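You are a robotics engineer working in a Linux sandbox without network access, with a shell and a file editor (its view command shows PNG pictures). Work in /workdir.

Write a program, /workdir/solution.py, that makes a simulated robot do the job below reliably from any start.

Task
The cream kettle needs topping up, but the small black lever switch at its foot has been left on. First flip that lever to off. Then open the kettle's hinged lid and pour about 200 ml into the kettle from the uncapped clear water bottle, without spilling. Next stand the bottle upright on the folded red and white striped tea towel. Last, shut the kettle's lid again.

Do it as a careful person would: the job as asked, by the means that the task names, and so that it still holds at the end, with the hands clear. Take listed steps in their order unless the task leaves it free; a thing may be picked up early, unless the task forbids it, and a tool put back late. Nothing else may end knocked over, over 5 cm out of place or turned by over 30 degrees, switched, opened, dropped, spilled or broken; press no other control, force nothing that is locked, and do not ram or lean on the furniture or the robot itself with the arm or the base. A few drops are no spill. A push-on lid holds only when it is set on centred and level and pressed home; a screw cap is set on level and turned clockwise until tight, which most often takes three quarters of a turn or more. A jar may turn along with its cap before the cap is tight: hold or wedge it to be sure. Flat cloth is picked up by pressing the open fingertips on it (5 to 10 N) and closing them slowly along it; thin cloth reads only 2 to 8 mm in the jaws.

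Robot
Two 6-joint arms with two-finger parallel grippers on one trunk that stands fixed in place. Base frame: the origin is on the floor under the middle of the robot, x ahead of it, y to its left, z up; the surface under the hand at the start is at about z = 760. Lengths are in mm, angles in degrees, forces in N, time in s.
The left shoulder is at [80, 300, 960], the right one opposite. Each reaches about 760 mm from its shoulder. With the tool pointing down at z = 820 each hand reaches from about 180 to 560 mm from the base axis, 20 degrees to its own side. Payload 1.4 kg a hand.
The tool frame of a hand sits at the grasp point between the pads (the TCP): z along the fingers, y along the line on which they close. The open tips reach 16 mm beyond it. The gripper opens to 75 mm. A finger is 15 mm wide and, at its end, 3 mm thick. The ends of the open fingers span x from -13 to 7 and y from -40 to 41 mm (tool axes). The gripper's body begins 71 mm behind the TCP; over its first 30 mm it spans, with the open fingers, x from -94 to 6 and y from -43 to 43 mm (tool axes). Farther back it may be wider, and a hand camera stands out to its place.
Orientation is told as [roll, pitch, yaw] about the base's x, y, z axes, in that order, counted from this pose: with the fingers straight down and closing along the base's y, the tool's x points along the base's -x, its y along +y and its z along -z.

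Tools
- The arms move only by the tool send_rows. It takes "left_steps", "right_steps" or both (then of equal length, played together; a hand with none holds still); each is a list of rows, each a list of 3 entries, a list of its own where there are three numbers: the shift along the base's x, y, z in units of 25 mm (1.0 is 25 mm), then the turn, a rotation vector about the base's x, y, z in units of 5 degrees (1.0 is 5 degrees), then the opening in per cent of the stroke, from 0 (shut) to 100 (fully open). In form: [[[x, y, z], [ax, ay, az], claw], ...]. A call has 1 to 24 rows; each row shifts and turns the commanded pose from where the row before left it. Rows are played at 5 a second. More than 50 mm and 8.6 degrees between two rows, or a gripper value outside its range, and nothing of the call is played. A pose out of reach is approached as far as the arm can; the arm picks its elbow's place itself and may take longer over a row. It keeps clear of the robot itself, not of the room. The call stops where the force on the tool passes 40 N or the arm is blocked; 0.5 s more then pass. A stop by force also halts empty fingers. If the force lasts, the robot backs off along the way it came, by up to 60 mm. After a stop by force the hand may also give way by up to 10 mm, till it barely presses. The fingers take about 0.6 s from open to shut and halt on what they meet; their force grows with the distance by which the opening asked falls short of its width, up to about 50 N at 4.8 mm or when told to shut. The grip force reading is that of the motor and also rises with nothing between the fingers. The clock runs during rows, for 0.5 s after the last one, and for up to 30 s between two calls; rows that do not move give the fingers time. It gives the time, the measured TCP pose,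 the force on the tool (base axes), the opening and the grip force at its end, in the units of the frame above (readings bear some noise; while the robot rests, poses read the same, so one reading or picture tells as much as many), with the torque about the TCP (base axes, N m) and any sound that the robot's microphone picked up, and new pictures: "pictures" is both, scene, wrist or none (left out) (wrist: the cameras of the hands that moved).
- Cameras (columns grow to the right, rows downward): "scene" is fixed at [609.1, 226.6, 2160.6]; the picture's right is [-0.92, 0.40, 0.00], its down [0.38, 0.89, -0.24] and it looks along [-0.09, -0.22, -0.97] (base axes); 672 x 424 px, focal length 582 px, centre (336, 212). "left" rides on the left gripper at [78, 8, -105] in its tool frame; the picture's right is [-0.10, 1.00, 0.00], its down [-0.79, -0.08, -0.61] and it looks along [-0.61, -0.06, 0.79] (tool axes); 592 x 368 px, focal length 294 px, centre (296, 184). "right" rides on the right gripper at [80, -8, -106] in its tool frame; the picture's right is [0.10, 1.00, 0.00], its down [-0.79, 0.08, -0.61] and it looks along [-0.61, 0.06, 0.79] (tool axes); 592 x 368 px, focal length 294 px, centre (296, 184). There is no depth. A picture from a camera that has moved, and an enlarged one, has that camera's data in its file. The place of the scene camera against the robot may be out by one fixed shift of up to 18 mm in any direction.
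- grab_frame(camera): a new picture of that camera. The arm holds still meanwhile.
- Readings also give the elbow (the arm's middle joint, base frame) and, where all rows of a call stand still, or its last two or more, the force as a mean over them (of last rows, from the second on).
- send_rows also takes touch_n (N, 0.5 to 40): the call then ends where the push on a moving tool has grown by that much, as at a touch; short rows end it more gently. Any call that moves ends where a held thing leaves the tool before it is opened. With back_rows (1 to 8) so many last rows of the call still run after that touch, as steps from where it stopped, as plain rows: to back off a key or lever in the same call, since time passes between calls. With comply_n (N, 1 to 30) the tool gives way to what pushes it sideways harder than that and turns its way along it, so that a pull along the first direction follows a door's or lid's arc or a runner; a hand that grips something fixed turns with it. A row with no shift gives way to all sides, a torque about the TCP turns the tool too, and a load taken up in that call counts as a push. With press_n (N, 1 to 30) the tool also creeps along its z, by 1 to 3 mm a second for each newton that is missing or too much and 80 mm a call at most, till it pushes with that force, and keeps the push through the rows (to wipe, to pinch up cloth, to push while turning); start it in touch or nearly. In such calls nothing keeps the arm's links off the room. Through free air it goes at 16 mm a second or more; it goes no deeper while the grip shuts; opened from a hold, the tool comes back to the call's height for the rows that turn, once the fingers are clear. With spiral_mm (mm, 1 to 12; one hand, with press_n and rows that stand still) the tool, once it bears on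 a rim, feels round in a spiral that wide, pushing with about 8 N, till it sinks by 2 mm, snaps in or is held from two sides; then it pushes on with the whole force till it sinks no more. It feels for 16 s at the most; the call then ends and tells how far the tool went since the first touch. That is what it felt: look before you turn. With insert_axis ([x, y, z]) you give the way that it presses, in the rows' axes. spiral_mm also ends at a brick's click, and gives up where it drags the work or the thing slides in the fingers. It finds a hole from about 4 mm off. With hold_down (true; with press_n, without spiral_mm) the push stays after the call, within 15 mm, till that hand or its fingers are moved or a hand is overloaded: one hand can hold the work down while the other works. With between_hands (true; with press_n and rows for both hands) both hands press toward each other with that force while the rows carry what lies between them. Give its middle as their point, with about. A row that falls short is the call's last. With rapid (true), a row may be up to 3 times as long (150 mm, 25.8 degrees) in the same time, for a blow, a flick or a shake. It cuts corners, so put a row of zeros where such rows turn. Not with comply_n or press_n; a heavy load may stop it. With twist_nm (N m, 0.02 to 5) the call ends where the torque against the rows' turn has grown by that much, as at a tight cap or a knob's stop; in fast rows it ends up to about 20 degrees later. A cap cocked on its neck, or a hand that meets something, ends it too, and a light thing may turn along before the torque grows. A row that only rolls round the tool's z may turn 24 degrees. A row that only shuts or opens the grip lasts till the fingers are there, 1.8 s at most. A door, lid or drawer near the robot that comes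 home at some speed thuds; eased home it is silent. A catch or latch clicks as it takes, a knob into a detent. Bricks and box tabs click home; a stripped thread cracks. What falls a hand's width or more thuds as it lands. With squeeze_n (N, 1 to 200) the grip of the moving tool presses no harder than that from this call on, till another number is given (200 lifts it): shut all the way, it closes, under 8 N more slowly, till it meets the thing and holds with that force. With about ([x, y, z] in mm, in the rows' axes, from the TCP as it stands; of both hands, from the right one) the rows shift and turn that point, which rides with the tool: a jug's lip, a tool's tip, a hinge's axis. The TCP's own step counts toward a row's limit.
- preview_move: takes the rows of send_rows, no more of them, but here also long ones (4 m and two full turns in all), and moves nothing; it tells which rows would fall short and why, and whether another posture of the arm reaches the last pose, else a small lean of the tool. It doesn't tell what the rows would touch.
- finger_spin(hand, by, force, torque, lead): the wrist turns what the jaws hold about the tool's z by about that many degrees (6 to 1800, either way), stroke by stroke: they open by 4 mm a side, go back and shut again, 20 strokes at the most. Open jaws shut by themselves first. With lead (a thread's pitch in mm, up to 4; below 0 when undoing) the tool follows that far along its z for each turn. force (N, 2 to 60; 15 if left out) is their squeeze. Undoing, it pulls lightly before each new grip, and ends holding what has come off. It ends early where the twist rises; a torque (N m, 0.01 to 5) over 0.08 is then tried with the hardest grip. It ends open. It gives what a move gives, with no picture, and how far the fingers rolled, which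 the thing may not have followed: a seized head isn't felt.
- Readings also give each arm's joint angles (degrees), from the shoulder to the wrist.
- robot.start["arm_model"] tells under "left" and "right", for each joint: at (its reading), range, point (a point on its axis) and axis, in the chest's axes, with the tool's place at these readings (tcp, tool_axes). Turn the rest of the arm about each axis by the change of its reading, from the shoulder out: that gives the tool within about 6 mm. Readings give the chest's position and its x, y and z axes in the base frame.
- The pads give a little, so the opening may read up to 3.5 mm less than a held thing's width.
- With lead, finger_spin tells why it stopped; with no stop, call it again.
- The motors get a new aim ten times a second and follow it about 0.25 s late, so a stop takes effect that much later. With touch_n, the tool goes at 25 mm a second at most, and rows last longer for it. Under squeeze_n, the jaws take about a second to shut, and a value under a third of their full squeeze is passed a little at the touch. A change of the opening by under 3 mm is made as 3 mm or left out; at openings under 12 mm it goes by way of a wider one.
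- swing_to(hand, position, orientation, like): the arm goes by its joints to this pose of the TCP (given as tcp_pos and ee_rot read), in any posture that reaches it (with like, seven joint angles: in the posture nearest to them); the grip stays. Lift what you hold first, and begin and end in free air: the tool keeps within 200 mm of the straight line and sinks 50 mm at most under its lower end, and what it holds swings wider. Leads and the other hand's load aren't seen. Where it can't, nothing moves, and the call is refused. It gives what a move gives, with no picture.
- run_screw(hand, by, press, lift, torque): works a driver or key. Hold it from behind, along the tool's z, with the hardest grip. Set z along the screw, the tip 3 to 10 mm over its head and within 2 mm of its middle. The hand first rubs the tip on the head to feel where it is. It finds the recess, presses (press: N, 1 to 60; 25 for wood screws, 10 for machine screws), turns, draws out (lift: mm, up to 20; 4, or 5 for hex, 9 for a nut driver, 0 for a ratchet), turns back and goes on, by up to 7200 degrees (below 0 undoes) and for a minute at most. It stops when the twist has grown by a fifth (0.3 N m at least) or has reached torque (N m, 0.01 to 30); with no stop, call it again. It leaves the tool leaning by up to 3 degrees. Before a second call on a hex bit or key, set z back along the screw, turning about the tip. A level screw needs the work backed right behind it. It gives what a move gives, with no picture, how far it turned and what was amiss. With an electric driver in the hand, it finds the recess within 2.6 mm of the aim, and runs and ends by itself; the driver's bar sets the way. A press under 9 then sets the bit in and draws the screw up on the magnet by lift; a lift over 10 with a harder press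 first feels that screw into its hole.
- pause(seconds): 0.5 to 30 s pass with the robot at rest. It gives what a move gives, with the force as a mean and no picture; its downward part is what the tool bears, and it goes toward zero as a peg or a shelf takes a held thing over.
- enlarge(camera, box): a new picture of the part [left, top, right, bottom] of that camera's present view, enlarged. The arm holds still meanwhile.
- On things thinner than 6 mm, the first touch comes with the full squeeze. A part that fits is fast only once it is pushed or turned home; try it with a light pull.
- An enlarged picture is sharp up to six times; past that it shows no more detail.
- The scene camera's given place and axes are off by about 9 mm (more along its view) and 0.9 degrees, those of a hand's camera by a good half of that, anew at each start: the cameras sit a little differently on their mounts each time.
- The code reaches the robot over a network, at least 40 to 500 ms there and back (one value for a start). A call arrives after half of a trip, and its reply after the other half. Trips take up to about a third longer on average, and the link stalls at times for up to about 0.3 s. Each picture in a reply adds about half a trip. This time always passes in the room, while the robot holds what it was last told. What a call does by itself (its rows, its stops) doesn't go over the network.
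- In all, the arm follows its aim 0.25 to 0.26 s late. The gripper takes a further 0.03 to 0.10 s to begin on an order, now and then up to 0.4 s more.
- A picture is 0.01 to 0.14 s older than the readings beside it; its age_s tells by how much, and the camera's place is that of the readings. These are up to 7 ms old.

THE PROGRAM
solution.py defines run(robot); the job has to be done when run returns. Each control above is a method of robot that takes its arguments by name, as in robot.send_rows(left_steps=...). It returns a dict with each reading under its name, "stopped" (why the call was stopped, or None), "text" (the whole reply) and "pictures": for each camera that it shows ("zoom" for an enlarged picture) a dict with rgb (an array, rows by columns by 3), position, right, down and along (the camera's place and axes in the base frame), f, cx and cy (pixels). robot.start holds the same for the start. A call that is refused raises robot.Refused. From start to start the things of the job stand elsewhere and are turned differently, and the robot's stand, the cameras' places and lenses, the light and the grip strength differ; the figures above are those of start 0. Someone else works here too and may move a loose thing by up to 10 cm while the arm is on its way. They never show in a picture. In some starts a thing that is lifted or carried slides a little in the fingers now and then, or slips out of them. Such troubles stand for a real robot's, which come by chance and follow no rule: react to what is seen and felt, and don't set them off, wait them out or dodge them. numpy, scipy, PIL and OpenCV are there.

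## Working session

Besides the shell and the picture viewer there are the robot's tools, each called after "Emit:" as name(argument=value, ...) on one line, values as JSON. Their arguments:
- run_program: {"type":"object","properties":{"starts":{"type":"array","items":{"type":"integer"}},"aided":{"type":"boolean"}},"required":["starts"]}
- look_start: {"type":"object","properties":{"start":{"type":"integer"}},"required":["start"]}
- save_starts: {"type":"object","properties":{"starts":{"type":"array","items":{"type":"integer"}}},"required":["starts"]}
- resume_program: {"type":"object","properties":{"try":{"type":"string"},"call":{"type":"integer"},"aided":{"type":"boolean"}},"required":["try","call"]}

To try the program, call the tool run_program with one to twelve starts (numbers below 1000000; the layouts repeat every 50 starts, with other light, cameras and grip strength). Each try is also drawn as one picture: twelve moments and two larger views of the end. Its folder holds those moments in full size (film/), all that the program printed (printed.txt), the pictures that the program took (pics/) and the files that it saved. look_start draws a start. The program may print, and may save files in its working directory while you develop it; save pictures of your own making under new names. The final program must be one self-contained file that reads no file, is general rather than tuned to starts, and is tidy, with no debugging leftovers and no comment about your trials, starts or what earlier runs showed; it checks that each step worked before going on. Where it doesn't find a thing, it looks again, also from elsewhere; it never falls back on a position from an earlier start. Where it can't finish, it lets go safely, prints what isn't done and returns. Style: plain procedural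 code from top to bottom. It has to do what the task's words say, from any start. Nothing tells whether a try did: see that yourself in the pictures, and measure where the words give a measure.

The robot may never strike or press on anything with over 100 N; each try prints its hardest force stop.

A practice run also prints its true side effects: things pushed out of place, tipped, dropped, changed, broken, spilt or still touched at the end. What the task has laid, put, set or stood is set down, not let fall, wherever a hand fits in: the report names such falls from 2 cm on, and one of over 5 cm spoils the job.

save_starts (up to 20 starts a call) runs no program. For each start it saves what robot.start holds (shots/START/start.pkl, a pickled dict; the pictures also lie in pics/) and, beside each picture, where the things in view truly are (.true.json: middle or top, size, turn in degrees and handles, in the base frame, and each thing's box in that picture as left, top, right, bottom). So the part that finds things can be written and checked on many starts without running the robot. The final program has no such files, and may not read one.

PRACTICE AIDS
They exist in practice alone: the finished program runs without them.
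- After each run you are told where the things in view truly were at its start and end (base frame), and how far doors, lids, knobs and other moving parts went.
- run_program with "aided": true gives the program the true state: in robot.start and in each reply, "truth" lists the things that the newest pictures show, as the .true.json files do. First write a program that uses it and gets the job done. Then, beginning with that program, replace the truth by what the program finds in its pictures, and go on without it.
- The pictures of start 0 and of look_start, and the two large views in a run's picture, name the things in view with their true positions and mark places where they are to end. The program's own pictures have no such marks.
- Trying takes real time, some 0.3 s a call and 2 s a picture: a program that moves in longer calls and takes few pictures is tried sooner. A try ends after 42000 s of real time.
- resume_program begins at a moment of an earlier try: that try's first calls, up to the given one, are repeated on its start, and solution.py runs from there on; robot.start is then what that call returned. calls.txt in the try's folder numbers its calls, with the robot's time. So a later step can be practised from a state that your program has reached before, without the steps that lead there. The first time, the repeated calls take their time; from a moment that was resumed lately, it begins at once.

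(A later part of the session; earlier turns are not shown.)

```bash
cd /workdir/dev; cat parts/c_see.py
```

```text
# ---------------------------------------------------------------- pictures

def camera_at(arm, tool):
    return chained(tool, (arm["mount"][0], arm["mount"][1] @ turn_by(arm["skew"])))


def pixels(view, camera, points):
    p = within(camera, points)
    return view["centre"] + view["f"] * p[..., :2] / np.maximum(p[..., 2:], 1.0)


def sample(image, uv):
    """Interpolated values at pixel places of any shape."""
    flat = np.clip(uv, -9, 2000).astype(np.float32).reshape(-1, 2) - 0.5
    grid = np.vstack([flat, np.zeros((1024 - len(flat) % 1024, 2), np.float32)]).reshape(-1, 1024, 2)
    found = cv2.remap(image, grid, None, cv2.INTER_LINEAR, borderMode=cv2.BORDER_REPLICATE)
    return found.reshape(grid.size // 2, -1)[:len(flat)].reshape(uv.shape[:-1] + image.shape[2:])


def soft(x):
    return (1 / (1 + np.exp(-np.clip(x, -30, 30)))).astype(np.float32)


def finger_outline(side, gap):
    shape = np.array([(6, 0, 16), (-7, 0, 16), (-21, 0, 2), (-50, 0, -30), (-70, 0, -58), (6, 30, -66),
                      (6, 19, -36), (6, 9.5, -14), (6, 6.3, -1), (6, 3.2, 15)])
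    return (shape + [0, gap / 2, 0]) * [1, side, 1]


def free_of_hand(arm, view):
    """1 where the picture shows the room, 0 on the hand itself and along the picture's border."""
    wide = arm["gap"] / 2 + 30
    body = [(6, -wide, -59), (6, wide, -59), (-94, wide + 30, -100), (-94, -wide - 30, -100)]
    mask = np.ones(view["rgb"].shape[:2], np.uint8)
    for part in (finger_outline(1, arm["gap"]), finger_outline(-1, arm["gap"]), body):
        corners = np.round(pixels(view, arm["mount"], part)).astype(np.int32)
        cv2.fillConvexPoly(mask, cv2.convexHull(corners), 0)
    free = (cv2.distanceTransform(mask, cv2.DIST_L2, 3) > view["f"] / 50).astype(np.float32)
    free[:2] = free[-2:] = free[:, :2] = free[:, -2:] = 0
    return free


def new_view(arm, picture):
    """A picture with the joint readings that go with it and its maps of dark and cream."""
    rgb = picture["rgb"].astype(np.float32)
    view = dict(rgb=rgb, f=picture["f"], centre=np.array([picture["cx"], picture["cy"]], float),
                read=arm["read"] + arm["slack"], camera=camera_at(arm, tool_now(arm)))
    view["free"] = free_of_hand(arm, view)
    smooth = np.log(cv2.GaussianBlur(rgb, (0, 0), 1.0) + 8)
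    light = cv2.GaussianBlur(rgb.mean(2), (0, 0), 0.6)
    bright = np.percentile(light, 85)
    tones = smooth[..., :2] - smooth[..., 1:]
    if arm["tint"] is None:
        arm["tint"] = np.median(tones[light > bright], axis=0)
    view["red"], view["yellow"] = np.moveaxis(tones - arm["tint"], 2, 0)
    view["light"] = light / bright
    view["dark"] = soft((0.42 - view["light"]) / 0.04)
    view["cream"] = (soft((view["yellow"] - 0.05) / 0.012) * soft((0.17 - view["yellow"]) / 0.015)
                     * (1 - view["dark"]))
    return view


def look(job, arm):
    view = new_view(arm, job["robot"].grab_frame(camera=arm["hand"])["pictures"][arm["hand"]])
    if arm["gap"] > STROKE - 1:
        arm["brightest"] = np.maximum(arm["brightest"], view["rgb"].max(2))
        arm["lens"] = dict(f=view["f"], centre=view["centre"], free=cv2.blur(view["free"], (25, 25)))
    return view


def look_closely(job, arm, point, radius):
    """An enlarged picture of the ball about a point."""
    camera = camera_at(arm, tool_now(arm))
    size = 2 * arm["lens"]["centre"]
    half = arm["lens"]["f"] * radius / within(camera, point)[2]
    half = np.clip(half, size[1] / 12, size[1] / 2) * size / size[1]
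    middle = np.clip(pixels(arm["lens"], camera, point), half, size - half)
    box = [int(x) for x in np.r_[middle - half, middle + half]]
    return new_view(arm, job["robot"].enlarge(camera=arm["hand"], box=box)["pictures"]["zoom"])


def measure_mount(arm):
    """Place the camera on the hand by where it sees the open fingertips."""
    lens, tips, seen = arm["lens"], [], []
    for side in (-1, 1):
        tips.append([6, side * (STROKE / 2 + 2), 16])
        expected = pixels(lens, arm["mount"], tips[-1])
        outline = pixels(lens, arm["mount"], finger_outline(side, STROKE)) - expected + [14, 9]
        pattern = np.full((36 * 8, 28 * 8), 255, np.uint8)
        cv2.fillPoly(pattern, [np.round(outline * 8 - 0.5).astype(np.int32)], 0)
        pattern = cv2.resize(pattern, (28, 36), interpolation=cv2.INTER_AREA).astype(np.float32)
        left, top = np.round(expected - [54, 41]).astype(int)
        window = arm["brightest"][top:top + 100, left:left + 108].astype(np.float32)
        window = np.minimum(window, np.float32(2.6 * np.percentile(window, 8) + 10))
        match = cv2.matchTemplate(window, cv2.GaussianBlur(pattern, (0, 0), 0.7), cv2.TM_CCOEFF_NORMED)
        row, column = np.add(np.unravel_index(match[1:-1, 1:-1].argmax(), match[1:-1, 1:-1].shape), 1)
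        if match[row, column] < 0.8:
            return
        peak = [0.5 * (a - c) / min(a - 2 * b + c, -1e-6)
                for a, b, c in (match[row, column - 1:column + 2], match[row - 1:row + 2, column])]
        seen.append(np.add([left + column + 14, top + row + 9], peak))
    axes = arm["mount"][1]
    place = least_squares(lambda p: (pixels(lens, (p, axes), tips) - seen).ravel(), arm["mount"][0]).x
    arm["mount"] = place, axes


def pose_seeing(arm, eye, target, roll=0.0):
    """The tool pose with the camera at eye and the target in the clear part of its picture."""
    sight = target - eye
    axes = pointing(bearing(sight), -elevation(sight), roll) @ ry(27)
    return eye - axes @ arm["mount"][0], axes


# ---------------------------------------------------------------- finding the kettle

def kettle_radius(height):
    return 78.6 - 0.1053 * (height - 32.4)


def kettle_outline(eye):
    """Edge points seen from eye, their tangents, the way out of the cream or the base, their kinds.

    Kinds: 0 cream to dark, 1 cream to anything, 2 dark to anything.
    """
    parts = []

    def add(radius, height, angles, upright, outward, kind, facing, wanted=True):
        points = circle(radius, height, angles)
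        out = unit(points * [1, 1, 0])
        around, rising = np.cross(UP, out), UP - 0.1053 * out
        normal = outward * (around if upright else UP)
        if upright and kind == 1:
            normal = out
        shown = wanted & (((out + 0.1 * UP) * unit(eye - points)).sum(1) > facing)
        parts.append(np.c_[points, rising if upright else around, normal + 0 * points,
                           np.full(len(points), kind)][shown])

    a = np.arange(0, 360, 4.0)
    off_handle, off_lever = abs(a - 180), abs(a - LEVER_BEARING)
    add(78.6, 32.4, a, False, -1, 0, 0.25, (off_handle > 25) & (off_lever > 9))
    add(60.1, 208, a, False, 1, 1, 0.25, (off_handle > 25) & (off_handle < 125))
    add(89.5, 0.5, a, False, -1, 2, 0.2, (off_handle > 25) & (off_lever > 22))
    z = np.arange(42, 186, 6.0)
    half = np.degrees(np.arccos(np.clip(kettle_radius(eye[2]) / length(eye[:2]), -1, 1)))
    for angle in (bearing(eye) - half, bearing(eye) + half):
        add(kettle_radius(z), z, angle, True, 1, 1, -1, abs(angle % 360 - 180) > 22)
    z = np.arange(56, 150, 7.0)
    add(kettle_radius(z), z, 67.9 + (z - 100) / 1000, True, 1, 0, 0.35)
    add(kettle_radius(z), z, 87.9 - (z - 100) / 1000, True, -1, 0, 0.35)
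    add(kettle_radius(49.8), 49.8, np.linspace(72, 84, 4), False, 1, 0, 0.35)
    add(kettle_radius(159.9), 159.9, np.linspace(72, 84, 4), False, -1, 0, 0.35)
    table = np.vstack(parts)
    return table[:, :3], table[:, 3:6], table[:, 6:9], table[:, 9]


def kettle_edges(view, camera, reach):
    """Match the outline to edges within reach pixels; camera is in the kettle's frame."""
    points, tangents, outward, kinds = kettle_outline(camera[0])
    uv = pixels(view, camera, points)
    along = unit(pixels(view, camera, points + tangents) - uv)
    across = np.c_[-along[:, 1], along[:, 0]]
    across *= np.sign(((pixels(view, camera, points + outward) - uv) * across).sum(1))[:, None]
    steps = np.arange(-reach - 6, reach + 6.1, 0.5)
    grid = (uv[:, None, None] + steps[:, None, None] * across[:, None, None]
            + np.array([[-1.2], [0], [1.2]]) * along[:, None, None])
    cream, dark, colour = (sample(view[name], grid).mean(2) for name in ("cream", "dark", "rgb"))
    inner = np.arange(12, len(steps) - 12)

    def mean(profile, first, last):
        total = np.cumsum(profile, 1)
        return (total[:, inner + last] - total[:, inner + first - 1]) / (last - first + 1)

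    cream_ends = mean(cream, -8, -1) - mean(cream, 1, 8)
    dark_begins = mean(dark, 1, 4) - mean(dark, -8, -1) + 0.3
    score = np.choose(kinds.astype(int)[:, None],
                      [np.minimum(cream_ends, dark_begins), cream_ends, mean(dark, -8, -1) - mean(dark, 1, 8)])
    best = np.argmax(score - 0.25 * (steps[inner] / reach) ** 2, 1)[:, None]
    rows = np.arange(len(points))[:, None]
    strip = colour[rows, inner[best] + np.arange(-8, 9)]
    slope = length(strip[:, 2:] - strip[:, :-2])
    near = np.argmax((slope * np.exp(-np.arange(-7, 8) ** 2 / 32))[:, 2:-2], 1)[:, None] + np.arange(5)
    weight = np.maximum(slope[rows, near] - 0.5 * slope[rows, near].max(1, keepdims=True), 1e-9)
    offset = steps[inner[best]][:, 0] + 0.5 * np.average(near - 7, axis=1, weights=weight)
    hits = uv + offset[:, None] * across
    good = (score[rows, best][:, 0] > 0.4) & (sample(view["free"], hits) > 0.5)
    return (points[good], hits[good], across[good]), (sample(view["free"], uv) > 0.5).sum()


def edge_errors(view, camera, edges):
    points, hits, across = edges
    return ((pixels(view, camera, points) - hits) * across).sum(1)


def robust(errors, scale):
    return np.sign(errors) * np.sqrt(np.log1p((errors / scale) ** 2))


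def fit_kettle(view, guess, tilt, height):
    """The kettle's pose that fits the picture, or None; tilt and height say how free those are."""
    def pose(x):
        return guess[0] + x[:3], turn_by(x[3:]) @ guess[1]

    def camera(x):
        return chained(inverted(pose(x)), view["camera"])

    def residuals(x):
        return np.r_[robust(edge_errors(view, camera(x), edges), max(0.5, reach / 5)),
                     x / [30, 30, height, tilt, tilt, 4]]

    x = np.zeros(6)
    for reach in (20, 12, 8, 4, 3):
        edges, shown = kettle_edges(view, camera(x), reach)
        if len(edges[0]) < 20:
            return None
        x = least_squares(residuals, x, max_nfev=15).x
    close = abs(edge_errors(view, camera(x), edges)) < 1
    view["edges"] = tuple(part[close] for part in edges)
    view["share"] = close.sum() / max(shown, 1)
    return pose(x) if close.sum() >= 40 and view["share"] > 0.6 else None


def search_kettle(view, tilt):
    """The best place and heading for a cream cone on a black base anywhere on the table."""
    marks = np.array([(kettle_radius(z), a, z, 0) for z in (42, 80, 120, 160, 198)
                      for a in (-62, -35, -12, 12, 35, 62)]
                     + [(r, a, z, 1) for r, z in ((89, 12), (80, 27)) for a in range(-60, 61, 24)]
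                     + [(35, -80, 220, 1), (35, 80, 220, 1), (45, 0, 218, 1), (0, 0, 223, 1)]
                     + [(kettle_radius(z) + 13, a, z, 2) for z in (55, 90, 125, 160) for a in (-85, 85)])
    maps = cv2.GaussianBlur(np.dstack([view["cream"], view["dark"], view["free"]]), (0, 0), 1.5)
    eye = view["camera"][0]

    def best_of(feet, rolls):
        angles = marks[:, 1] + bearing((eye - feet).T)[:, None]
        points = feet[:, None] + circle(marks[:, 0], marks[:, 2], angles)
        found = []
        for roll in rolls:
            cream, dark, free = np.moveaxis(sample(maps, pixels(view, (eye, view["camera"][1] @ rz(roll)),
                                                                points)), 2, 0)
            score = sum((value * free)[:, marks[:, 3] == kind].mean(1) for kind, value in
                        enumerate([cream - 0.4, 0.8 * (dark - 0.4), 0.6 * (0.3 - cream)]))
            found.append((score.max(), roll, feet[score.argmax()]))
        return max(found, key=lambda entry: entry[0])

    def lattice(*axes):
        return np.stack(np.meshgrid(*axes), -1).reshape(-1, 3).astype(float)

    heights = TABLE + 8 * tilt * np.array([-1, -0.5, 0, 0.5, 1])
    _, roll, foot = best_of(lattice(np.arange(280, 900, 16), np.arange(-650, 651, 16), heights), (-tilt, 0, tilt))
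    near = np.arange(-18, 19, 6)
    _, roll, foot = best_of(foot + lattice(near, near, near), roll + tilt * np.array([-0.5, 0, 0.5]))
    camera = eye, view["camera"][1] @ rz(roll)

    z = np.arange(58, 156, 12.0)
    marks = np.array([(kettle_radius(h), a, h, 1) for h in z for a in (72, 79, 86)]
                     + [(kettle_radius(h) + 3, 180, h, 1) for h in (50, 55, 60, 190, 195, 200)]
                     + [(80, LEVER_BEARING, 36, 1), (84, LEVER_BEARING, 38, 1)]
                     + [(kettle_radius(h), a, h, -1.3) for h in z for a in (61, 97)])
    headings = np.arange(0, 360, 3.0)
    points = circle(marks[:, 0], marks[:, 2], marks[:, 1] + headings[:, None])
    facing = np.clip(4 * ((unit(points * [1, 1, 0]) + 0.1 * UP) * unit(eye - foot - points)).sum(2) - 0.8, 0, 1)
    uv = pixels(view, camera, foot + points)
    score = (1 - sample(view["cream"], uv) - 0.2 * (marks[:, 3] > 0)) * sample(view["free"], uv) * facing
    pose = foot, rz(headings[(score @ marks[:, 3]).argmax()])
    return chained(view["camera"], chained(inverted(camera), pose))


def silhouette(job, view, points):
    """1 inside the outline of a convex part of the kettle."""
    corners = np.round(16 * pixels(view, view["camera"], placed(job["kettle"], points)) - 8).astype(np.int32)
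    return cv2.fillConvexPoly(np.zeros(view["dark"].shape, np.uint8), cv2.convexHull(corners), 1, shift=4)


def angle_shown(job, view, parts_at, angles, behind):
    """The angle at which a black moving thing best covers what is dark, away from what lies behind it.

    None if the picture does not show enough of both ends of its way.
    """
    shapes = np.array([np.max([silhouette(job, view, part) for part in parts_at(angle)], 0) for angle in angles])
    shapes *= 1 - silhouette(job, view, behind)
    if min((shape * view["free"]).sum() / (shape.sum() + 1) for shape in shapes[[0, -1]]) < 0.6:
        return None
    return angles[(shapes * (view["dark"] - 0.5) * view["free"]).sum((1, 2)).argmax()]


def calibrate(job, arm):
    """Fit the joints' misreadings and the kettle's place to those of the arm's pictures that agree.

    Whatever the joints misread, the TCP's place is read nearly right where the arm starts from.
    """
    usual, spread = np.array([(0, 0.5), (0, 0.8), (0, 0.8), (0, 2.5), (0, 2.5), (0, 4),
                              (0, 0.01), (0.04, 0.06), (0.04, 0.08), (0.25, 0.2), (0.25, 0.2), (0, 0.1),
                              (0, 0.4), (0, 0.4), (0, 0.4), (0, 1.5), (0, 1), (0, 2.5), (0, 2), (0, 2), (0, 2)]).T
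    told, views = arm["told"], arm["views"]
    weights = [weight_torques(arm, view["read"]) for view in views]

    def errors(x):
        job["kettle"] = arm["kettle"] = np.array([x[0], x[1], TABLE + x[2]]), rz(x[3])
        offsets, flex, skew, longer, aside = np.split(usual + spread * x[4:], [6, 12, 15, 18])
        arm.update(offsets=offsets, flex=flex, skew=skew, tcp=told["tcp"] + longer)
        astray = forward(told, arm["home"] + misreading(arm, arm["home"]))[0] - forward(told, arm["home"])[0]
        arm["root"] = told["root"] - astray + aside
        cameras = [camera_at(arm, forward(arm, view["read"] + offsets + flex * weight))
                   for view, weight in zip(views, weights)]
        return [edge_errors(view, chained(inverted(job["kettle"]), camera), view["edges"])
                for view, camera in zip(views, cameras)]

    start = np.r_[job["kettle"][0][:2], 0, bearing(job["kettle"][1][:, 0]), np.zeros(len(spread))]
    x = least_squares(lambda x: np.r_[np.concatenate(errors(x)) / 3, x[2] / 1.5, x[4:]], start, x_scale="jac").x
    misfits = [np.sqrt(np.mean(e ** 2)) for e in errors(x)]
    if max(misfits) > 2.2 and len(views) > 3:
        del views[int(np.argmax(misfits))]
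        calibrate(job, arm)
```

```bash
cd /workdir/dev; cat parts/c_things.py parts/d_room.py
```

```text
# ---------------------------------------------------------------- finding the bottle and the towel

def bottle_marks(eye, blur):
    """Pairs of points on and beside the neck ring, the label's stripes and its sides, and their kinds."""
    around = bearing(eye) + np.linspace(-1, 1, 13) * 62
    half = np.degrees(np.arccos(min(32 / length(eye[:2]), 1)))
    sides = bearing(eye) + np.array([-half, half])
    pairs = []

    def add(kind, on, beside):
        pairs.append(np.c_[on.reshape(-1, 3), beside.reshape(-1, 3), np.full(on.size // 3, kind)])

    add(0, circle(16, RING, around), circle(16, RING + 2 + 2 * blur, around))
    add(0, circle(16.5 - blur, RING, np.repeat(sides, 3)), circle(17 + 2 * blur, RING, np.repeat(sides, 3)))
    add(1, circle(32, 61.6 + min(blur, 2.4), around), circle(32, 61.6 - 1.5 * blur, around))
    add(1, circle(32 - blur, 64, np.repeat(sides, 3)), circle(32 + blur, 64, np.repeat(sides, 3)))
    add(2, circle(32, 111, around), circle(32, np.resize([110 - 1.5 * blur, 114 + blur], 13), around))
    heights = np.linspace(70, 106, 6)[:, None]
    add(3, circle(32 - blur, heights, sides), circle(32 + blur, heights, sides))
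    table = np.vstack(pairs)
    return table[:, :3], table[:, 3:6], table[:, 6]


def bottle_evidence(view, places, turns, blur, play):
    """How well each of the four kinds of marks shows, for many poses of the bottle; and how much is in sight.

    The label's thin upper stripe counts as met within play pixels.
    """
    on, beside, kinds = bottle_marks(within((places[0], turns[0]), view["camera"][0]), blur)
    blue = np.clip(-view["yellow"] / 0.6, 0, 1).astype(np.float32)
    maps = np.dstack([np.clip((view["yellow"] - 0.25) / 0.5, 0, 1), blue, view["light"], view["free"],
                      cv2.dilate(blue, np.ones((2 * play + 1, 2 * play + 1)))])
    a, b = (sample(maps, pixels(view, view["camera"], places[:, None] + points @ turns.transpose(0, 2, 1)))
            for points in (on, beside))
    step = np.choose(kinds.astype(int), [a[..., 0] - b[..., 0], a[..., 1] - b[..., 1],
                                         np.minimum(2 * (a[..., 4] - b[..., 1]), 0.6),
                                         np.minimum(4 * abs(a[..., 2] - b[..., 2]), 1)])
    free = a[..., 3] * b[..., 3]
    return [np.stack([x[:, kinds == kind].mean(1) for kind in range(4)], 1) for x in (step * free, free)]


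def fit_bottle(view, guess, spread):
    """The bottle's pose near a guess and how well its marks show; spread is for shift and turn in its frame."""
    draw, spread, found = np.random.default_rng(0), np.array(spread), []
    pixel = length(guess[0] + 120 * UP - view["camera"][0]) / view["f"]
    for width in (0.4, 1, 1):
        middle, scatter = np.zeros(6), width ** 2 * np.eye(6)
        for count, blur, play in ((3000, 5, 3), (1000, 4, 2), (600, 3, 1.3), (400, 2, 0.8), (300, 1.5, 0.4),
                                  (300, 1.5, 0), (200, 1.5, 0)):
            x = np.vstack([middle, draw.multivariate_normal(middle, scatter, count)])
            turns = guess[1] @ Rotation.from_rotvec(np.radians(x[:, 3:] * spread[3:])).as_matrix()
            places = placed(guess, x[:, :3] * spread[:3] + 90 * UP) - 90 * turns[:, :, 2]
            shown, free = bottle_evidence(view, places, turns, np.clip(blur * pixel, 1, 3.5), round(play / pixel))
            cost = 0.01 * (x ** 2).sum(1) - shown @ [1, 1, 1, 0.25]
            best, *close = np.argsort(cost)[:24]
            middle, scatter = x[best], 1.4 * np.cov(x[close].T) + 0.1 * scatter
        found.append((cost[best], (places[best], turns[best]), shown[best] / np.maximum(free[best], 0.5)))
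    return min(found, key=lambda entry: entry[0])[1:]


def ray_to_level(view, uv, height):
    eye, axes = view["camera"]
    ray = axes @ np.r_[(uv - view["centre"]) / view["f"], 1]
    return eye + ray * (height - eye[2]) / ray[2]


def level_at(job, place):
    """The height of what a bottle stands on there."""
    on_towel = job["towel"] is not None and length(place[:2] - job["towel"][:2]) < 80
    return TABLE + TOWEL_TOP * on_towel


def spot_bottle(job, arm, view):
    """The foot of a standing bottle that shows its yellow neck ring and, enlarged, its label; or None.

    A ring alone leaves a hint.
    """
    gold = ((view["yellow"] > 0.33) & (view["red"] > -0.05) & (view["free"] > 0)).astype(np.uint8)
    likely = []
    for left, top, wide, high, _ in cv2.connectedComponentsWithStats(cv2.dilate(gold, np.ones((3, 3))))[2][1:]:
        middle = np.array([left + wide / 2, top + high / 2])
        level = level_at(job, ray_to_level(view, middle, TABLE + TOWEL_TOP + RING))
        neck = ray_to_level(view, middle, level + RING)
        size = max(wide, high) * within(view["camera"], neck)[2] / view["f"]
        if 15 < size < 55 and 60 < neck[0] < 850 and abs(neck[1]) < 750:
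            guess = neck - RING * UP, rz(bearing(neck - view["camera"][0]))
            likely.append((*fit_bottle(view, guess, [20, 6, 3, 0.5, 0.5, 0]), level))
            job["hints"].append(neck[:2])
    for pose, shown, level in sorted(likely, key=lambda entry: -entry[1][:3].sum())[:2]:
        if shown[0] > 0.1:
            close = look_closely(job, arm, pose[0] + 130 * UP, 100)
            pose, shown = fit_bottle(close, pose, [15, 4, 3, 0.5, 0.5, 0])
            if shown[0] > 0.35 and shown[1] + shown[2] > 0.15 and shown[3] > 0.12:
                return np.r_[pose[0][:2], level]
    return None


def spot_towel(job, arm, view):
    """The middle of the top of the red and white towel, or None. A part of it leaves a hint."""
    cell, corner = 3.0, np.array([60, -600])
    x, y = np.meshgrid(np.arange(230), np.arange(420))
    grid = np.dstack([corner + cell * np.dstack([x, y]), np.full(x.shape, TABLE + TOWEL_TOP / 2)])
    uv = pixels(view, view["camera"], grid)
    red = (sample(view["red"], uv) > 0.5) & (sample(view["yellow"], uv) < 0.2) & (sample(view["free"], uv) > 0.5)
    red = cv2.medianBlur(red.astype(np.uint8), 3)
    count, labels = cv2.connectedComponents(cv2.dilate(red, np.ones((13, 13))))
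    for label in range(1, count):
        cells = np.argwhere((labels == label) & (red > 0))[:, ::-1].astype(np.float32)
        middle, sides, _ = cv2.minAreaRect(cells)
        if 90 < cell * max(sides) < 200 and 0.2 < len(cells) / (np.prod(sides) + 1) < 0.85:
            place = corner + cell * np.array(middle)
            if cell * min(sides) > 118 and cell * max(sides) > 148:
                return np.r_[place, TABLE + TOWEL_TOP]
            job["hints"].append(place)
    return None

# ---------------------------------------------------------------- keeping clear

PARKED = np.array([0.0, -15, 95, 80, 0, 0])
BOTTLE_SHAPE = [(31, 3), (32, 40), (32, 90), (32, 135), (24, 158), (18, 175), (17, 195), (13, 213)]
BOTTLE_POINTS = np.vstack([circle(r, z, np.arange(0, 360, 30)) for r, z in BOTTLE_SHAPE])
FINGER_POINTS = np.array([(6, 3, 16), (-7, 3, 16), (6, 8, -5), (-26, 8, -5), (6, 14, -25), (-44, 14, -25),
                          (6, 30, -62), (-25, 30, -62), (-50, 30, -62), (-72, 30, -62), (-94, 30, -62)])
BODY_POINTS = np.array(list(itertools.product((6, -44, -94), (-43, 0, 43), (-62, -100)))
                       + list(itertools.product((61, 97), (-26, 26), (-124, -88))) + [(40, 0, -108)]
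                       + [(-9, 0, -130), (-79, 0, -130), (-44, 35, -130), (-44, -35, -130)])
COMPASS = circle(1, 0, np.arange(0, 360, 15))
STAND = list(itertools.product((-76, 170), (-430, 430), [0]))
LIMB_RADII = (38, 38, 38, 35, 35, 35, 35, 45, 35)


def arm_points(arm, q, gap, tips=True, hold=None):
    """Balls that cover the held bottle, the hand and, last, the arm: middles and radii."""
    tool, (shoulder, elbow, wrist, palm) = links(arm, q)
    finger = FINGER_POINTS[0 if tips else 4:] + [0, gap / 2, 0]
    held = BOTTLE_POINTS[:0] if hold is None else placed(hold, BOTTLE_POINTS)
    hand = placed(tool, np.vstack([held, finger, finger * [1, -1, 1], BODY_POINTS]))
    limbs = [palm, (palm + wrist) / 2, *np.linspace(wrist, elbow, 6), (shoulder + elbow) / 2]
    return np.vstack([hand, limbs]), np.r_[np.zeros(len(hand)), LIMB_RADII]


def outside(*excess):
    """Distance from a box or a drum, given the excess over each of its half sizes."""
    excess = np.array(excess)
    return np.linalg.norm(np.maximum(excess, 0), axis=0) + np.minimum(excess.max(0), 0)


def lid_frame(angle):
    """What the lid's swing does to the kettle's frame."""
    return HINGE - ry(-angle) @ HINGE, ry(-angle)


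def distance_to_kettle(job, points):
    local = within(job["kettle"], points)
    x, y, z = local.T
    r = np.hypot(x, y)
    u, v, w = within(lid_frame(job["lid"]), local).T
    return np.min([outside(r - kettle_radius(z), z - RIM), outside(r - 90, z - 24),
                   outside(np.hypot(x - 55, y) - 25, abs(z - 200) - 13),
                   outside(abs(x + 100) - 42, abs(y) - 13, abs(z - 125) - 85),
                   outside(np.hypot(u, v) - 62, abs(w - 218) - 7),
                   length(np.c_[u, v, w] - KNOB) - 12,
                   length(local - circle(112, 32, LEVER_BEARING)) - 20], 0)


def clearance(job, arm, q, gap=None, tips=True):
    """The least distance of the arm, and of the bottle that it holds, from all else.

    Walls may stand anywhere beyond the hull of the robot at its start and the things of the job.
    Other things may stand anywhere on the table but round those things, so the hand comes low
    only there, and only once it is known where the bottle is.
    """
    points, radii = arm_points(arm, q, arm["opening"] if gap is None else gap, tips, arm["hold"])
    x, y, z = points.T
    gaps = [outside(abs(x - 47) - 123, abs(y) - 430, abs(z - 828) - 28)]
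    things = []
    if job["kettle"] is not None:
        gaps.append(distance_to_kettle(job, points))
        things = [(job["kettle"][0], 310)] + [(job[name], 250) for name in ("bottle", "towel") if job[name] is not None]
    walls = np.max([job["extent"]] + [COMPASS @ place + radius - 50 for place, radius in things], 0)
    gaps.append(50 + (walls - points @ COMPASS.T).min(1))
    room = [z - TABLE - 200]
    if job["bottle"] is not None:
        room += [radius - length((points - place)[:, :2]) for place, radius in things]
        if all(each["hold"] is None for each in (arm, other_arm(job, arm))):
            u, v, w = (points - job["bottle"]).T
            gaps += [outside(np.hypot(u, v) - r, w - top) - radii / 4 for r, top in ((32, 150), (18, LIP[2]))]
    theirs, sizes = other_arm(job, arm)["resting"]
    bare = 0 if arm["hold"] is None else len(BOTTLE_POINTS)
    return min((np.min(gaps, 0) - radii).min(), np.max(room, 0)[radii == 0].min(),
               (z - radii)[bare:].min() - TABLE - 12,
               (length(points[:, None] - theirs) - radii[:, None] - sizes).min() - 25)


def other_arm(job, arm):
    return job["arms"]["left" if arm["hand"] == "right" else "right"]


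def joint_line(start, end):
    count = 1 + int(abs(end - start).max() / 4)
    return [start + t * (end - start) for t in np.linspace(0, 1, count + 1)[1:]]


def route(job, arm, start, goal, widening=1.0):
    """A short clear way between two postures, in legs; or None.

    Near its ends it may come as close to things as they are; the room widens by so many mm a degree.
    """
    ends = np.array([start, goal])
    room = np.array([clearance(job, arm, q) for q in ends])

    def clear(q):
        return clearance(job, arm, q) > min(35, (room - 4 + widening * abs(q - ends).max(1)).min())

    withdrawn = [inverse(arm, shifted(backed(forward(arm, q), back), up * UP))
                 for q in ends for back in (0, 40, 90) for up in (0, 40, 90, 150, 220)]
    drawn_in = [q + share * (PARKED - q) * [0, 1, 1, 1, 0, 0] for q in ends for share in (0, 0.3, 0.6, 1)]
    scattered = drawn_in + np.random.default_rng(0).normal(size=(16, 8, 6)) * [10, 12, 16, 20, 14, 8]
    others = [*withdrawn, *drawn_in, *np.vstack(scattered)]
    stops = np.array([start, goal] + [q for q in others if leeway(q) > 0 and clear(q)])
    cost = length(stops[:, None] - stops) + 25
    for _ in range(600):
        onward = dijkstra(cost, indices=1, return_predecessors=True)[1]
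        if onward[0] < 0:
            break
        order = [0]
        while order[-1] != 1:
            order.append(onward[order[-1]])
        legs = {(a, b): joint_line(stops[a], stops[b]) for a, b in zip(order, order[1:])}
        blocked = [pair for pair, leg in legs.items() if not all(map(clear, leg))]
        if not blocked:
            return list(legs.values())
        for a, b in blocked:
            cost[a, b] = cost[b, a] = np.inf
    return route(job, arm, start, goal, widening / 3) if widening > 0.1 else None


def travel(job, arm, goal):
    for _ in range(2):
        legs = route(job, arm, joints_now(arm), goal) if clearance(job, arm, goal) > 0 else None
        if legs is None:
            raise Unfinished("no clear way for the %s arm" % arm["hand"])
        stopped = next(filter(None, (follow(job, arm, leg) for leg in legs)), None)
        if stopped is None:
            return
        if stopped != OUT_OF_REACH:
            raise Unfinished("the %s arm was stopped on its way" % arm["hand"])
    if abs(joints_now(arm) - goal).max() > 10:
        raise Unfinished("the %s arm cannot reach far enough" % arm["hand"])


def parked(arm):
    return np.r_[arm["home"][0], PARKED[1:]]


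def park(job, arm):
    travel(job, arm, parked(arm))


# ---------------------------------------------------------------- looking round

def spot_kettle(job, view, doubt):
    """The kettle's pose as this picture shows it, given a doubt in degrees about the camera's."""
    known = None if job["kettle"] is None else fit_kettle(view, job["kettle"], doubt, 8 * doubt)
    if known is not None and view["share"] > 0.8:
        return known
    other = dict(view)
    fresh = fit_kettle(other, search_kettle(view, doubt), doubt, 8 * doubt)
    if fresh is None or (known is not None and len(other["edges"][0]) < 1.15 * len(view["edges"][0])):
        return known
    view.update(other)
    return fresh


def viewpoints(job, arm, target, nearest, farthest):
    """Postures clear of everything that have the target in view from between two distances."""
    found = []
    for out, swing, height, roll in itertools.product((130, 210, 290, 370, 450, 530), range(-60, 61, 15),
                                                      (900, 980, 1060, 1150, 1240), (-70, 0, 70)):
        eye = np.r_[arm["root"][:2], 0] + circle(out, height, swing)
        if nearest < length(eye - target) < farthest and eye[0] > 150 and abs(eye[1]) < 430:
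            q = inverse(arm, pose_seeing(arm, eye, target, roll))
            if leeway(q) > 6 and clearance(job, arm, q, STROKE) > 45:
                found.append(q)
    return found


def kettle_viewpoints(job, arm, nearest, farthest):
    """Viewpoints for the kettle, from the side that shows its gauge if there are enough of those."""
    postures = viewpoints(job, arm, placed(job["kettle"], [0, 0, 110]), nearest, farthest)
    eyes = [within(job["kettle"], camera_at(arm, forward(arm, q))[0]) for q in postures]
    facing = [q for q, eye in zip(postures, eyes) if 25 < bearing(eye) < 119]
    return facing if len(facing) >= 10 else postures


def unlike(postures, others):
    """How far each posture is from the nearest of the others."""
    return length((np.array(postures)[:, None] - others) * [1, 1, 1, 1, 1, 0.5]).min(1)


def like_first(postures, near):
    return sorted(postures, key=lambda q: unlike([q], [near])[0])


def tour(job, arm, postures, count):
    """Go to the first few postures that are unlike each other, and yield a picture from each."""
    visited = []
    for q in postures:
        fresh = not visited or unlike([q], visited)[0] > 25
        if len(visited) < count and fresh and route(job, arm, joints_now(arm), q) is not None:
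            visited.append(q)
            travel(job, arm, q)
            yield look(job, arm)


def learn_from(job, arm, view):
    """Add a picture of the kettle to the arm's calibration; begin afresh if the kettle has been moved."""
    sure = len(arm["views"]) >= 3
    pose = spot_kettle(job, view, 2 if sure else 5)
    if pose is not None:
        if sure and length((pose[0] - arm["kettle"][0])[:2]) > 35:
            arm["views"].clear()
        arm["views"].append(view)
        job["kettle"] = pose
        measure_mount(arm)
        calibrate(job, arm)


def study_kettle(job, arm, count, nearest, farthest):
    """Look at the kettle from unlike postures, to learn its place and how the joints misread."""
    used = [view["read"] for view in arm["views"]] or [PARKED]
    for _ in range(2 * count):
        choices = kettle_viewpoints(job, arm, nearest, farthest)
        if len(arm["views"]) >= count or not choices:
            break
        used.append(choices[int(np.argmax(unlike(choices, used)))])
        for view in tour(job, arm, used[-1:], 1):
            learn_from(job, arm, view)
    park(job, arm)


def find_kettle(job):
    for bend, (swing, aside) in itertools.product((65, 85), ((25, 0), (0, 20), (50, 0), (0, 55))):
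        for arm in job["arms"].values():
            posture = np.array([parked(arm)[0] - swing * arm["side"], -5, 90, bend, aside * arm["side"], 0])
            if clearance(job, arm, posture) > 30:
                travel(job, arm, posture)
                learn_from(job, arm, look(job, arm))
                if arm["views"]:
                    return arm
                park(job, arm)
    raise Unfinished("the kettle was not found")


def observe(job, target, marks, read, misfit, nearest, farthest):
    """Look at a place with the free hands until read makes something of a picture; else return None.

    The fingers should not hide the marks. misfit rates the way from the place to the camera.
    """
    options = []
    for arm in job["arms"].values():
        def cost(q):
            camera = camera_at(arm, forward(arm, q))
            shown = sample(arm["lens"]["free"], pixels(arm["lens"], camera, marks))
            return misfit(camera[0] - target) + abs(q[5]) / 5 + 60 * (1 - shown.min())

        if arm["hold"] is None:
            postures = sorted(viewpoints(job, arm, target, nearest, farthest), key=cost)
            options += [(cost(q), arm, postures) for q in postures[:1]]
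    for _, arm, postures in sorted(options, key=lambda option: option[0]):
        readings = (read(job, arm, view) for view in tour(job, arm, postures, 2))
        found = next((reading for reading in readings if reading is not None), None)
        park(job, arm)
        if found is not None:
            return found
    return None


def find(job, name):
    """Search for the bottle or the towel: where it was last seen, where most hints agree, and all round."""
    spot, height, slope = (spot_bottle, 160, 28) if name == "bottle" else (spot_towel, 40, 70)
    places = [(400, 150), (380, -120), (350, 380), (600, 150), (400, -300), (600, -150), (180, 520), (180, -520)]
    if job[name] is not None:
        places.insert(0, job[name][:2])
    job.update({name: None, "hints": []})
    tried = [(0, 0)]
    for place in places:
        for _ in range(2):
            tried.append(place)
            target = np.r_[place, TABLE + height]
            job[name] = observe(job, target, [target], spot,
                                lambda way: abs(elevation(way) - slope) + abs(length(way) - 380) / 8, 250, 650)
            if job[name] is not None:
                return
            hints = np.array([hint for hint in job["hints"] if length(hint - tried).min() > 40])
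            if len(hints) == 0:
                break
            place = hints[(length(hints[:, None] - hints) < 30).sum(1).argmax()]
    raise Unfinished("the %s was not found" % name)


def examine(job, marks, bearings, angle_of):
    """The angle of the kettle's part that moves between the marks, seen from low down along one of the bearings."""
    part = np.mean(marks, 0)
    target = placed(job["kettle"], part * [0.7, 0.7, 0.35] + 80 * UP)

    def misfit(way):
        line = np.linspace(placed(job["kettle"], part), target + way, 30) - job["bottle"]
        hidden = outside(length(line[:, :2]) - 32, line[:, 2] - LIP[2]).min() < 35
        askew = abs(wrapped(bearing(way @ job["kettle"][1]) - np.array(bearings))).min()
        return askew + abs(elevation(line[-1] - line[0]) - 8) + length(way) / 20 + 99 * hidden

    def read(job, arm, view):
        pose = spot_kettle(job, view, 0.3)
        if pose is None:
            return None
        job["kettle"] = pose
        return angle_of(job, arm)

    angle = observe(job, target, placed(job["kettle"], marks), read, misfit, 280, 600)
    if angle is None:
        raise Unfinished("the kettle is out of sight")
    return angle


def survey(job):
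    arms = list(job["arms"].values())
    for arm in arms:
        place, axes = tool_now(arm)
        if glide(job, arm, (place + 130 * UP, ry(-15) @ axes), 40):
            raise Unfinished("the %s arm cannot rise" % arm["hand"])
        park(job, arm)
    finder = find_kettle(job)
    for arm in sorted(arms, key=lambda arm: arm is not finder):
        study_kettle(job, arm, 6, 330, 750)
    find(job, "bottle")
    find(job, "towel")
    for arm in arms:
        study_kettle(job, arm, 12, 250, 520)


def sight_kettle(job, arm, near):
    """Refresh the kettle's pose with this hand, from a posture like the one given. Returns whether it stayed put."""
    for view in tour(job, arm, like_first(kettle_viewpoints(job, arm, 250, 520), near), 4):
        pose = spot_kettle(job, view, 0.3)
        if pose is not None:
            before, job["kettle"] = job["kettle"], pose
            return length(pose[0] - before[0]) < 15
    raise Unfinished("the %s hand cannot see the kettle" % arm["hand"])


def face_kettle(job, plan):
    """Make a plan, and make sure with the hand that it names that the kettle is where the plan has it."""
    find(job, "bottle")
    for _ in range(4):
        arm, pose, choice = plan(job)
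        if sight_kettle(job, arm, inverse(arm, pose)):
            return arm, choice
        park(job, arm)
    raise Unfinished("the kettle does not stay in place")
```

```bash
cd /workdir/dev; cat parts/e_lever.py parts/f_lid.py parts/h_run.py
```

```text
# ---------------------------------------------------------------- the lever

def hook_pose(job, style, back=0.0, height=12.0):
    """The tool with its lower fingertip under the lever's paddle, or drawn back from there."""
    askew, pitch, roll = style
    axes = pointing(LEVER_BEARING + 180 - askew, pitch, roll)
    tip = circle(114, height, LEVER_BEARING) - back * unit(axes[:, 2] * [1, 1, 0])
    return chained(job["kettle"], (tip - axes @ [-0.5, -np.sign(roll) * HOOK_GAP / 2, 16], axes))


def plan_hook(job):
    """The arm that reaches the lever best, a pose on its way, and how it holds its hand."""
    best = -np.inf, None
    for arm, style in itertools.product(job["arms"].values(),
                                        itertools.product(range(0, 61, 10), (33,), (90, -90))):
        path = [inverse(arm, hook_pose(job, style, *place)) for place in ((45, 60), (25, 20), (0, 12), (0, 35))]
        joints = min(map(leeway, path))
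        if joints > 2:
            room = min(clearance(job, arm, q, HOOK_GAP, tips=False) for q in path)
            score = min(joints, 15) + joints / 20 + min(room, 8) * 2 - abs(style[0] - 20) / 4
            best = max(best, (score, (arm, hook_pose(job, style, 45, 60), style)), key=lambda entry: entry[0])
    if best[1] is None:
        raise Unfinished("the lever is out of reach")
    return best[1]


def lever_angle(job, arm):
    """How far the lever is pressed down, as this hand sees it."""
    paddle = np.array(list(itertools.product((24, 54), (-13, 13), (-3.5, 3.5))))
    view = look_closely(job, arm, placed(job["kettle"], circle(110, 32, LEVER_BEARING)), 45)
    base = circle(91, np.array([[0], [33]]), np.arange(0, 360, 10)).reshape(-1, 3)
    return angle_shown(job, view, lambda angle: [(LEVER_PIVOT + paddle @ ry(angle).T) @ rz(LEVER_BEARING).T],
                       np.arange(-4, LEVER_ON + 5), base)


def pinch_lever(job, arm, style):
    """Squeeze the paddle between slanted fingertips: that turns it up without tipping the light kettle."""
    set_fingers(job, arm, HOOK_GAP)
    travel(job, arm, solved(arm, [hook_pose(job, style, 45, 60)])[0])
    if reach(job, arm, hook_pose(job, style, 25, 24), 15, 2):
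        glide(job, arm, hook_pose(job, style), 8, push=NO_PUSH)
        glide(job, arm, hook_pose(job, style), 10, push=2 * UP)
        job["clicked"] = False
        for force in (8, 22, 30, 40, 50, 200):
            if not job["clicked"]:
                set_fingers(job, arm, 0, squeeze_n=force)
        glide(job, arm, hook_pose(job, style, 0, 20), 30, push=NO_PUSH)
        set_fingers(job, arm, HOOK_GAP, squeeze_n=200)
        glide(job, arm, hook_pose(job, style, 30, 28))
    glide(job, arm, hook_pose(job, style, 45, 60))
    set_fingers(job, arm, STROKE)


def switch_off(job):
    for _ in range(3):
        arm, style = face_kettle(job, plan_hook)
        pinch_lever(job, arm, style)
        park(job, arm)
        sides = LEVER_BEARING - 75, LEVER_BEARING + 75
        if examine(job, circle(125, np.array([22, 42]), LEVER_BEARING), sides, lever_angle) < LEVER_ON / 2:
            return
    raise Unfinished("the lever stays on")


# ---------------------------------------------------------------- the lid

# Ways to hold the shut lid: the point held, the tool's axes, the TCP's offset, the least width, a cost
SIDE_GRIPS = [dict(point=KNOB, axes=pointing(heading, 3), offset=np.array([6, 0, depth]), width=15,
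                   cost=abs(abs(heading) - 78) / 4 + (6 - depth) / 2)
              for heading in np.r_[-110:-59:5, 60:111:5] for depth in (6, 0)]
FRONT_GRIPS = [dict(point=KNOB, axes=pointing(heading, -5), offset=np.array([1, 0, -4]), width=15,
                    cost=abs(heading - 180) / 4) for heading in range(150, 211, 5)]
EDGE_GRIPS = [dict(point=circle(53, 216, -0.85 * heading), axes=pointing(heading, 0, 90 * np.sign(heading)),
                   offset=np.zeros(3), width=4, cost=0) for heading in (-90, 90)]


def on_lid(job, grip, angle, lead=0.0, back=0.0, up=0.0):
    """The tool holding the lid at an angle, turned ahead of it by lead; or drawn back from there."""
    axes = ry(-lead) @ grip["axes"]
    place = grip["point"] + up * UP + axes @ (grip["offset"] - [0, 0, back])
    return chained(job["kettle"], chained(lid_frame(angle), (place, axes)))


def plan_lid(job, arms, *ways):
    """Each way is a choice of grips and an angle to swing to; the first that can be followed is taken.

    Returns the best arm for it, a pose before the lid, and the grip with that angle.
    """
    for grips, goal in ways:
        stages = [(job["lid"], 55), *((angle, 0) for angle in np.linspace(job["lid"], goal, 4)), (goal, 55)]
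        best = -np.inf, None
        for arm, grip in itertools.product(arms, grips):
            poses = [on_lid(job, grip, angle, back=back) for angle, back in stages]
            path = [inverse(arm, pose) for pose in poses]
            joints = min(map(leeway, path))
            if joints > -2:
                room = min(clearance(dict(job, lid=angle), arm, q, KNOB_GAP, tips=False)
                           for q, (angle, _) in zip(path, stages))
                score = min(joints, 12) + joints / 20 + 2 * min(room, 8) - grip["cost"]
                best = max(best, (score, (arm, poses[0], (grip, goal))), key=lambda entry: entry[0])
        if best[1] is not None:
            return best[1]
    raise Unfinished("the lid is out of reach")


def lid_angle(job, arm):
    """How far the lid is open, as this hand sees it."""
    around = np.arange(0, 360, 10)
    disc = np.vstack([circle(61, 213, around), circle(58, 218, around), circle(35, 224, around)])
    disc[:, 0] = np.minimum(disc[:, 0], 48)
    knob = KNOB + np.vstack([circle(r, z, around) for r, z in ((6, -12), (12.5, -1), (12.5, 4), (7, 8.5))])
    view = look_closely(job, arm, placed(job["kettle"], [0, 0, 250]), 100)
    angles = np.r_[-2:8:0.5, 8:LID_OPEN + 5:2]
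    return angle_shown(job, view, lambda angle: [placed(lid_frame(angle), part) for part in (disc, knob)],
                       angles, circle(60, RIM, around))


def sight_lid(job):
    """How far the lid is open. It rests only shut, on its catch or nearly upright."""
    marks = [placed(lid_frame(angle), KNOB + [x, 0, 0]) for angle in (0, LID_OPEN) for x in (-30, 20)]
    angle = examine(job, marks, (-90, 90), lid_angle)
    job["lid"] = np.clip(job["lid"], LID_OPEN - 7, LID_OPEN) if angle > 45 else np.clip(angle, 0, LID_AJAR)
    return job["lid"]


def grip_lid(job, arm, grip):
    """Go to the lid with the fingers half open and shut them. Returns whether they hold it."""
    set_fingers(job, arm, KNOB_GAP)
    travel(job, arm, solved(arm, [on_lid(job, grip, job["lid"], back=55, up=8)])[0])
    return (reach(job, arm, on_lid(job, grip, job["lid"], back=35, up=6), tolerance=2.5)
            and close_on_lid(job, arm, grip))


def close_on_lid(job, arm, grip):
    if reach(job, arm, on_lid(job, grip, job["lid"]), 8):
        set_fingers(job, arm, 0, squeeze_n=200)
    return grip["width"] < arm["gap"] < 28


def leave_lid(job, arm, grip):
    set_fingers(job, arm, KNOB_GAP)
    glide(job, arm, on_lid(job, grip, job["lid"], back=5, up=5), 8)
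    glide(job, arm, on_lid(job, grip, job["lid"], back=55, up=8))
    set_fingers(job, arm, STROKE)
    park(job, arm)


def lid_held_at(job, arm, grip):
    """The lid's angle that the hand's place stands for, and how far the hand is off its arc."""
    now = within(job["kettle"], placed(tool_now(arm), -grip["offset"]))[::2] - HINGE[::2]
    shut = (grip["point"] - HINGE)[::2]
    return bearing(now) - bearing(shut), length(now) - length(shut)


def swing_lid(job, arm, grip, goal):
    path = [on_lid(job, grip, angle) for angle in np.linspace(job["lid"], goal, 12)[1:]]
    follow(job, arm, solved(arm, path), 8, push=NO_PUSH)
    job["lid"] = np.clip(lid_held_at(job, arm, grip)[0], 0, LID_OPEN)


def undo_catch(job, arm, grip):
    """Twist and lift the knob ever harder, leaning against the kettle's tipping, until the lid gives.

    The twist turns the knob in the fingers, so they let go of it afterwards.
    """
    before = np.array(lid_held_at(job, arm, grip))
    for step in range(1, 11):
        push = job["kettle"][1] @ [min(0.3 + 0.4 * step, 2), 0, 1.2 + 0.3 * step]
        glide(job, arm, on_lid(job, grip, 0, min(4 * step, 28)), 8, push=push)
        angle, astray = lid_held_at(job, arm, grip) - before
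        if arm["gap"] < 15 or astray < -15 or (angle > 5 and astray > -3):
            break
    glide(job, arm, tool_now(arm), 8, push=NO_PUSH)
    set_fingers(job, arm, KNOB_GAP)
    job["lid"] = LID_AJAR
    return angle > 5


def hand_lid_over(job, helper, taker):
    """Where the knob's arc leads out of reach, one hand raises the lid a little and the other takes its edge."""
    _, (knob, _) = face_kettle(job, lambda job: plan_lid(job, [helper], (FRONT_GRIPS, LID_RAISED)))
    if not grip_lid(job, helper, knob):
        return leave_lid(job, helper, knob)
    swing_lid(job, helper, knob, LID_RAISED)
    _, pose, (edge, _) = plan_lid(job, [taker], (EDGE_GRIPS, LID_OPEN))
    sight_kettle(job, taker, inverse(taker, pose))
    held = grip_lid(job, taker, edge)
    leave_lid(job, helper, knob)
    if held:
        swing_lid(job, taker, edge, LID_OPEN + 1)
    leave_lid(job, taker, edge)


def open_lid(job):
    ways = (SIDE_GRIPS, LID_OPEN), (SIDE_GRIPS, LID_LOW)
    for _ in range(4):
        arm, (grip, goal) = face_kettle(job, lambda job: plan_lid(job, job["arms"].values(), *ways))
        undone = grip_lid(job, arm, grip) and undo_catch(job, arm, grip)
        if undone and goal == LID_OPEN and close_on_lid(job, arm, grip):
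            swing_lid(job, arm, grip, LID_OPEN + 1)
        leave_lid(job, arm, grip)
        if undone and goal == LID_LOW:
            hand_lid_over(job, other_arm(job, arm), arm)
        if sight_lid(job) > 45:
            return
    raise Unfinished("the lid does not stay open")


def shut_lid(job):
    """Lower the lid by its knob, or by its edge until the knob is in reach, and press it home."""
    ways = (SIDE_GRIPS, 1), (EDGE_GRIPS, LID_LOW)
    sight_lid(job)
    for _ in range(5):
        arm, (grip, goal) = face_kettle(job, lambda job: plan_lid(job, job["arms"].values(), *ways))
        job["clicked"] = False
        if grip_lid(job, arm, grip):
            swing_lid(job, arm, grip, goal)
            if goal < LID_LOW:
                for force in (2, 4, 7, 11, 16):
                    if not job["clicked"] and arm["gap"] > 15:
                        glide(job, arm, on_lid(job, grip, 0), 15, push=-force * UP)
                glide(job, arm, on_lid(job, grip, 0), 15, push=NO_PUSH)
        leave_lid(job, arm, grip)
        if sight_lid(job) < (45 if job["clicked"] else 1):
            return
    raise Unfinished("the lid does not latch")


# ---------------------------------------------------------------- the job

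def new_job(robot):
    job = dict(robot=robot, arms={hand: new_arm(robot, hand) for hand in SIDES},
               kettle=None, bottle=None, towel=None, hints=[], lid=0.0, poured=0.0, clicked=False)
    job["extent"] = (np.vstack([STAND] + [arm["resting"][0] for arm in job["arms"].values()]) @ COMPASS.T).max(0)
    for arm in job["arms"].values():
        new_view(arm, robot.start["pictures"][arm["hand"]])
    return job


def let_go(job):
    """Stand the bottle down if it is held, open the fingers and draw the hands back."""
    for arm in job["arms"].values():
        try:
            if arm["hold"] is not None:
                set_down(job, arm, job["bottle"])
            glide(job, arm, tool_now(arm), push=NO_PUSH)
            if arm["opening"] == 0:
                set_fingers(job, arm, min(arm["gap"] + 20, STROKE), squeeze_n=200)
                glide(job, arm, backed(tool_now(arm), 55))
            park(job, arm)
        except (Unfinished, job["robot"].Refused) as trouble:
            print("The %s hand is not clear: %s." % (arm["hand"], trouble))


def run(robot):
    job = new_job(robot)
    steps = [("find the kettle, the bottle and the towel", survey), ("flip the lever off", switch_off),
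             ("open the lid", open_lid), ("pour the water", fill_kettle),
             ("stand the bottle on the towel", stand_bottle), ("shut the lid", shut_lid)]
    for index, (_, step) in enumerate(steps):
        try:
            step(job)
        except (Unfinished, robot.Refused) as trouble:
            print("Stopped: %s. Not done: %s." % (trouble, "; ".join(name for name, _ in steps[index:])))
            let_go(job)
            return
    print("Done; about %.0f ml were poured." % job["poured"])
```

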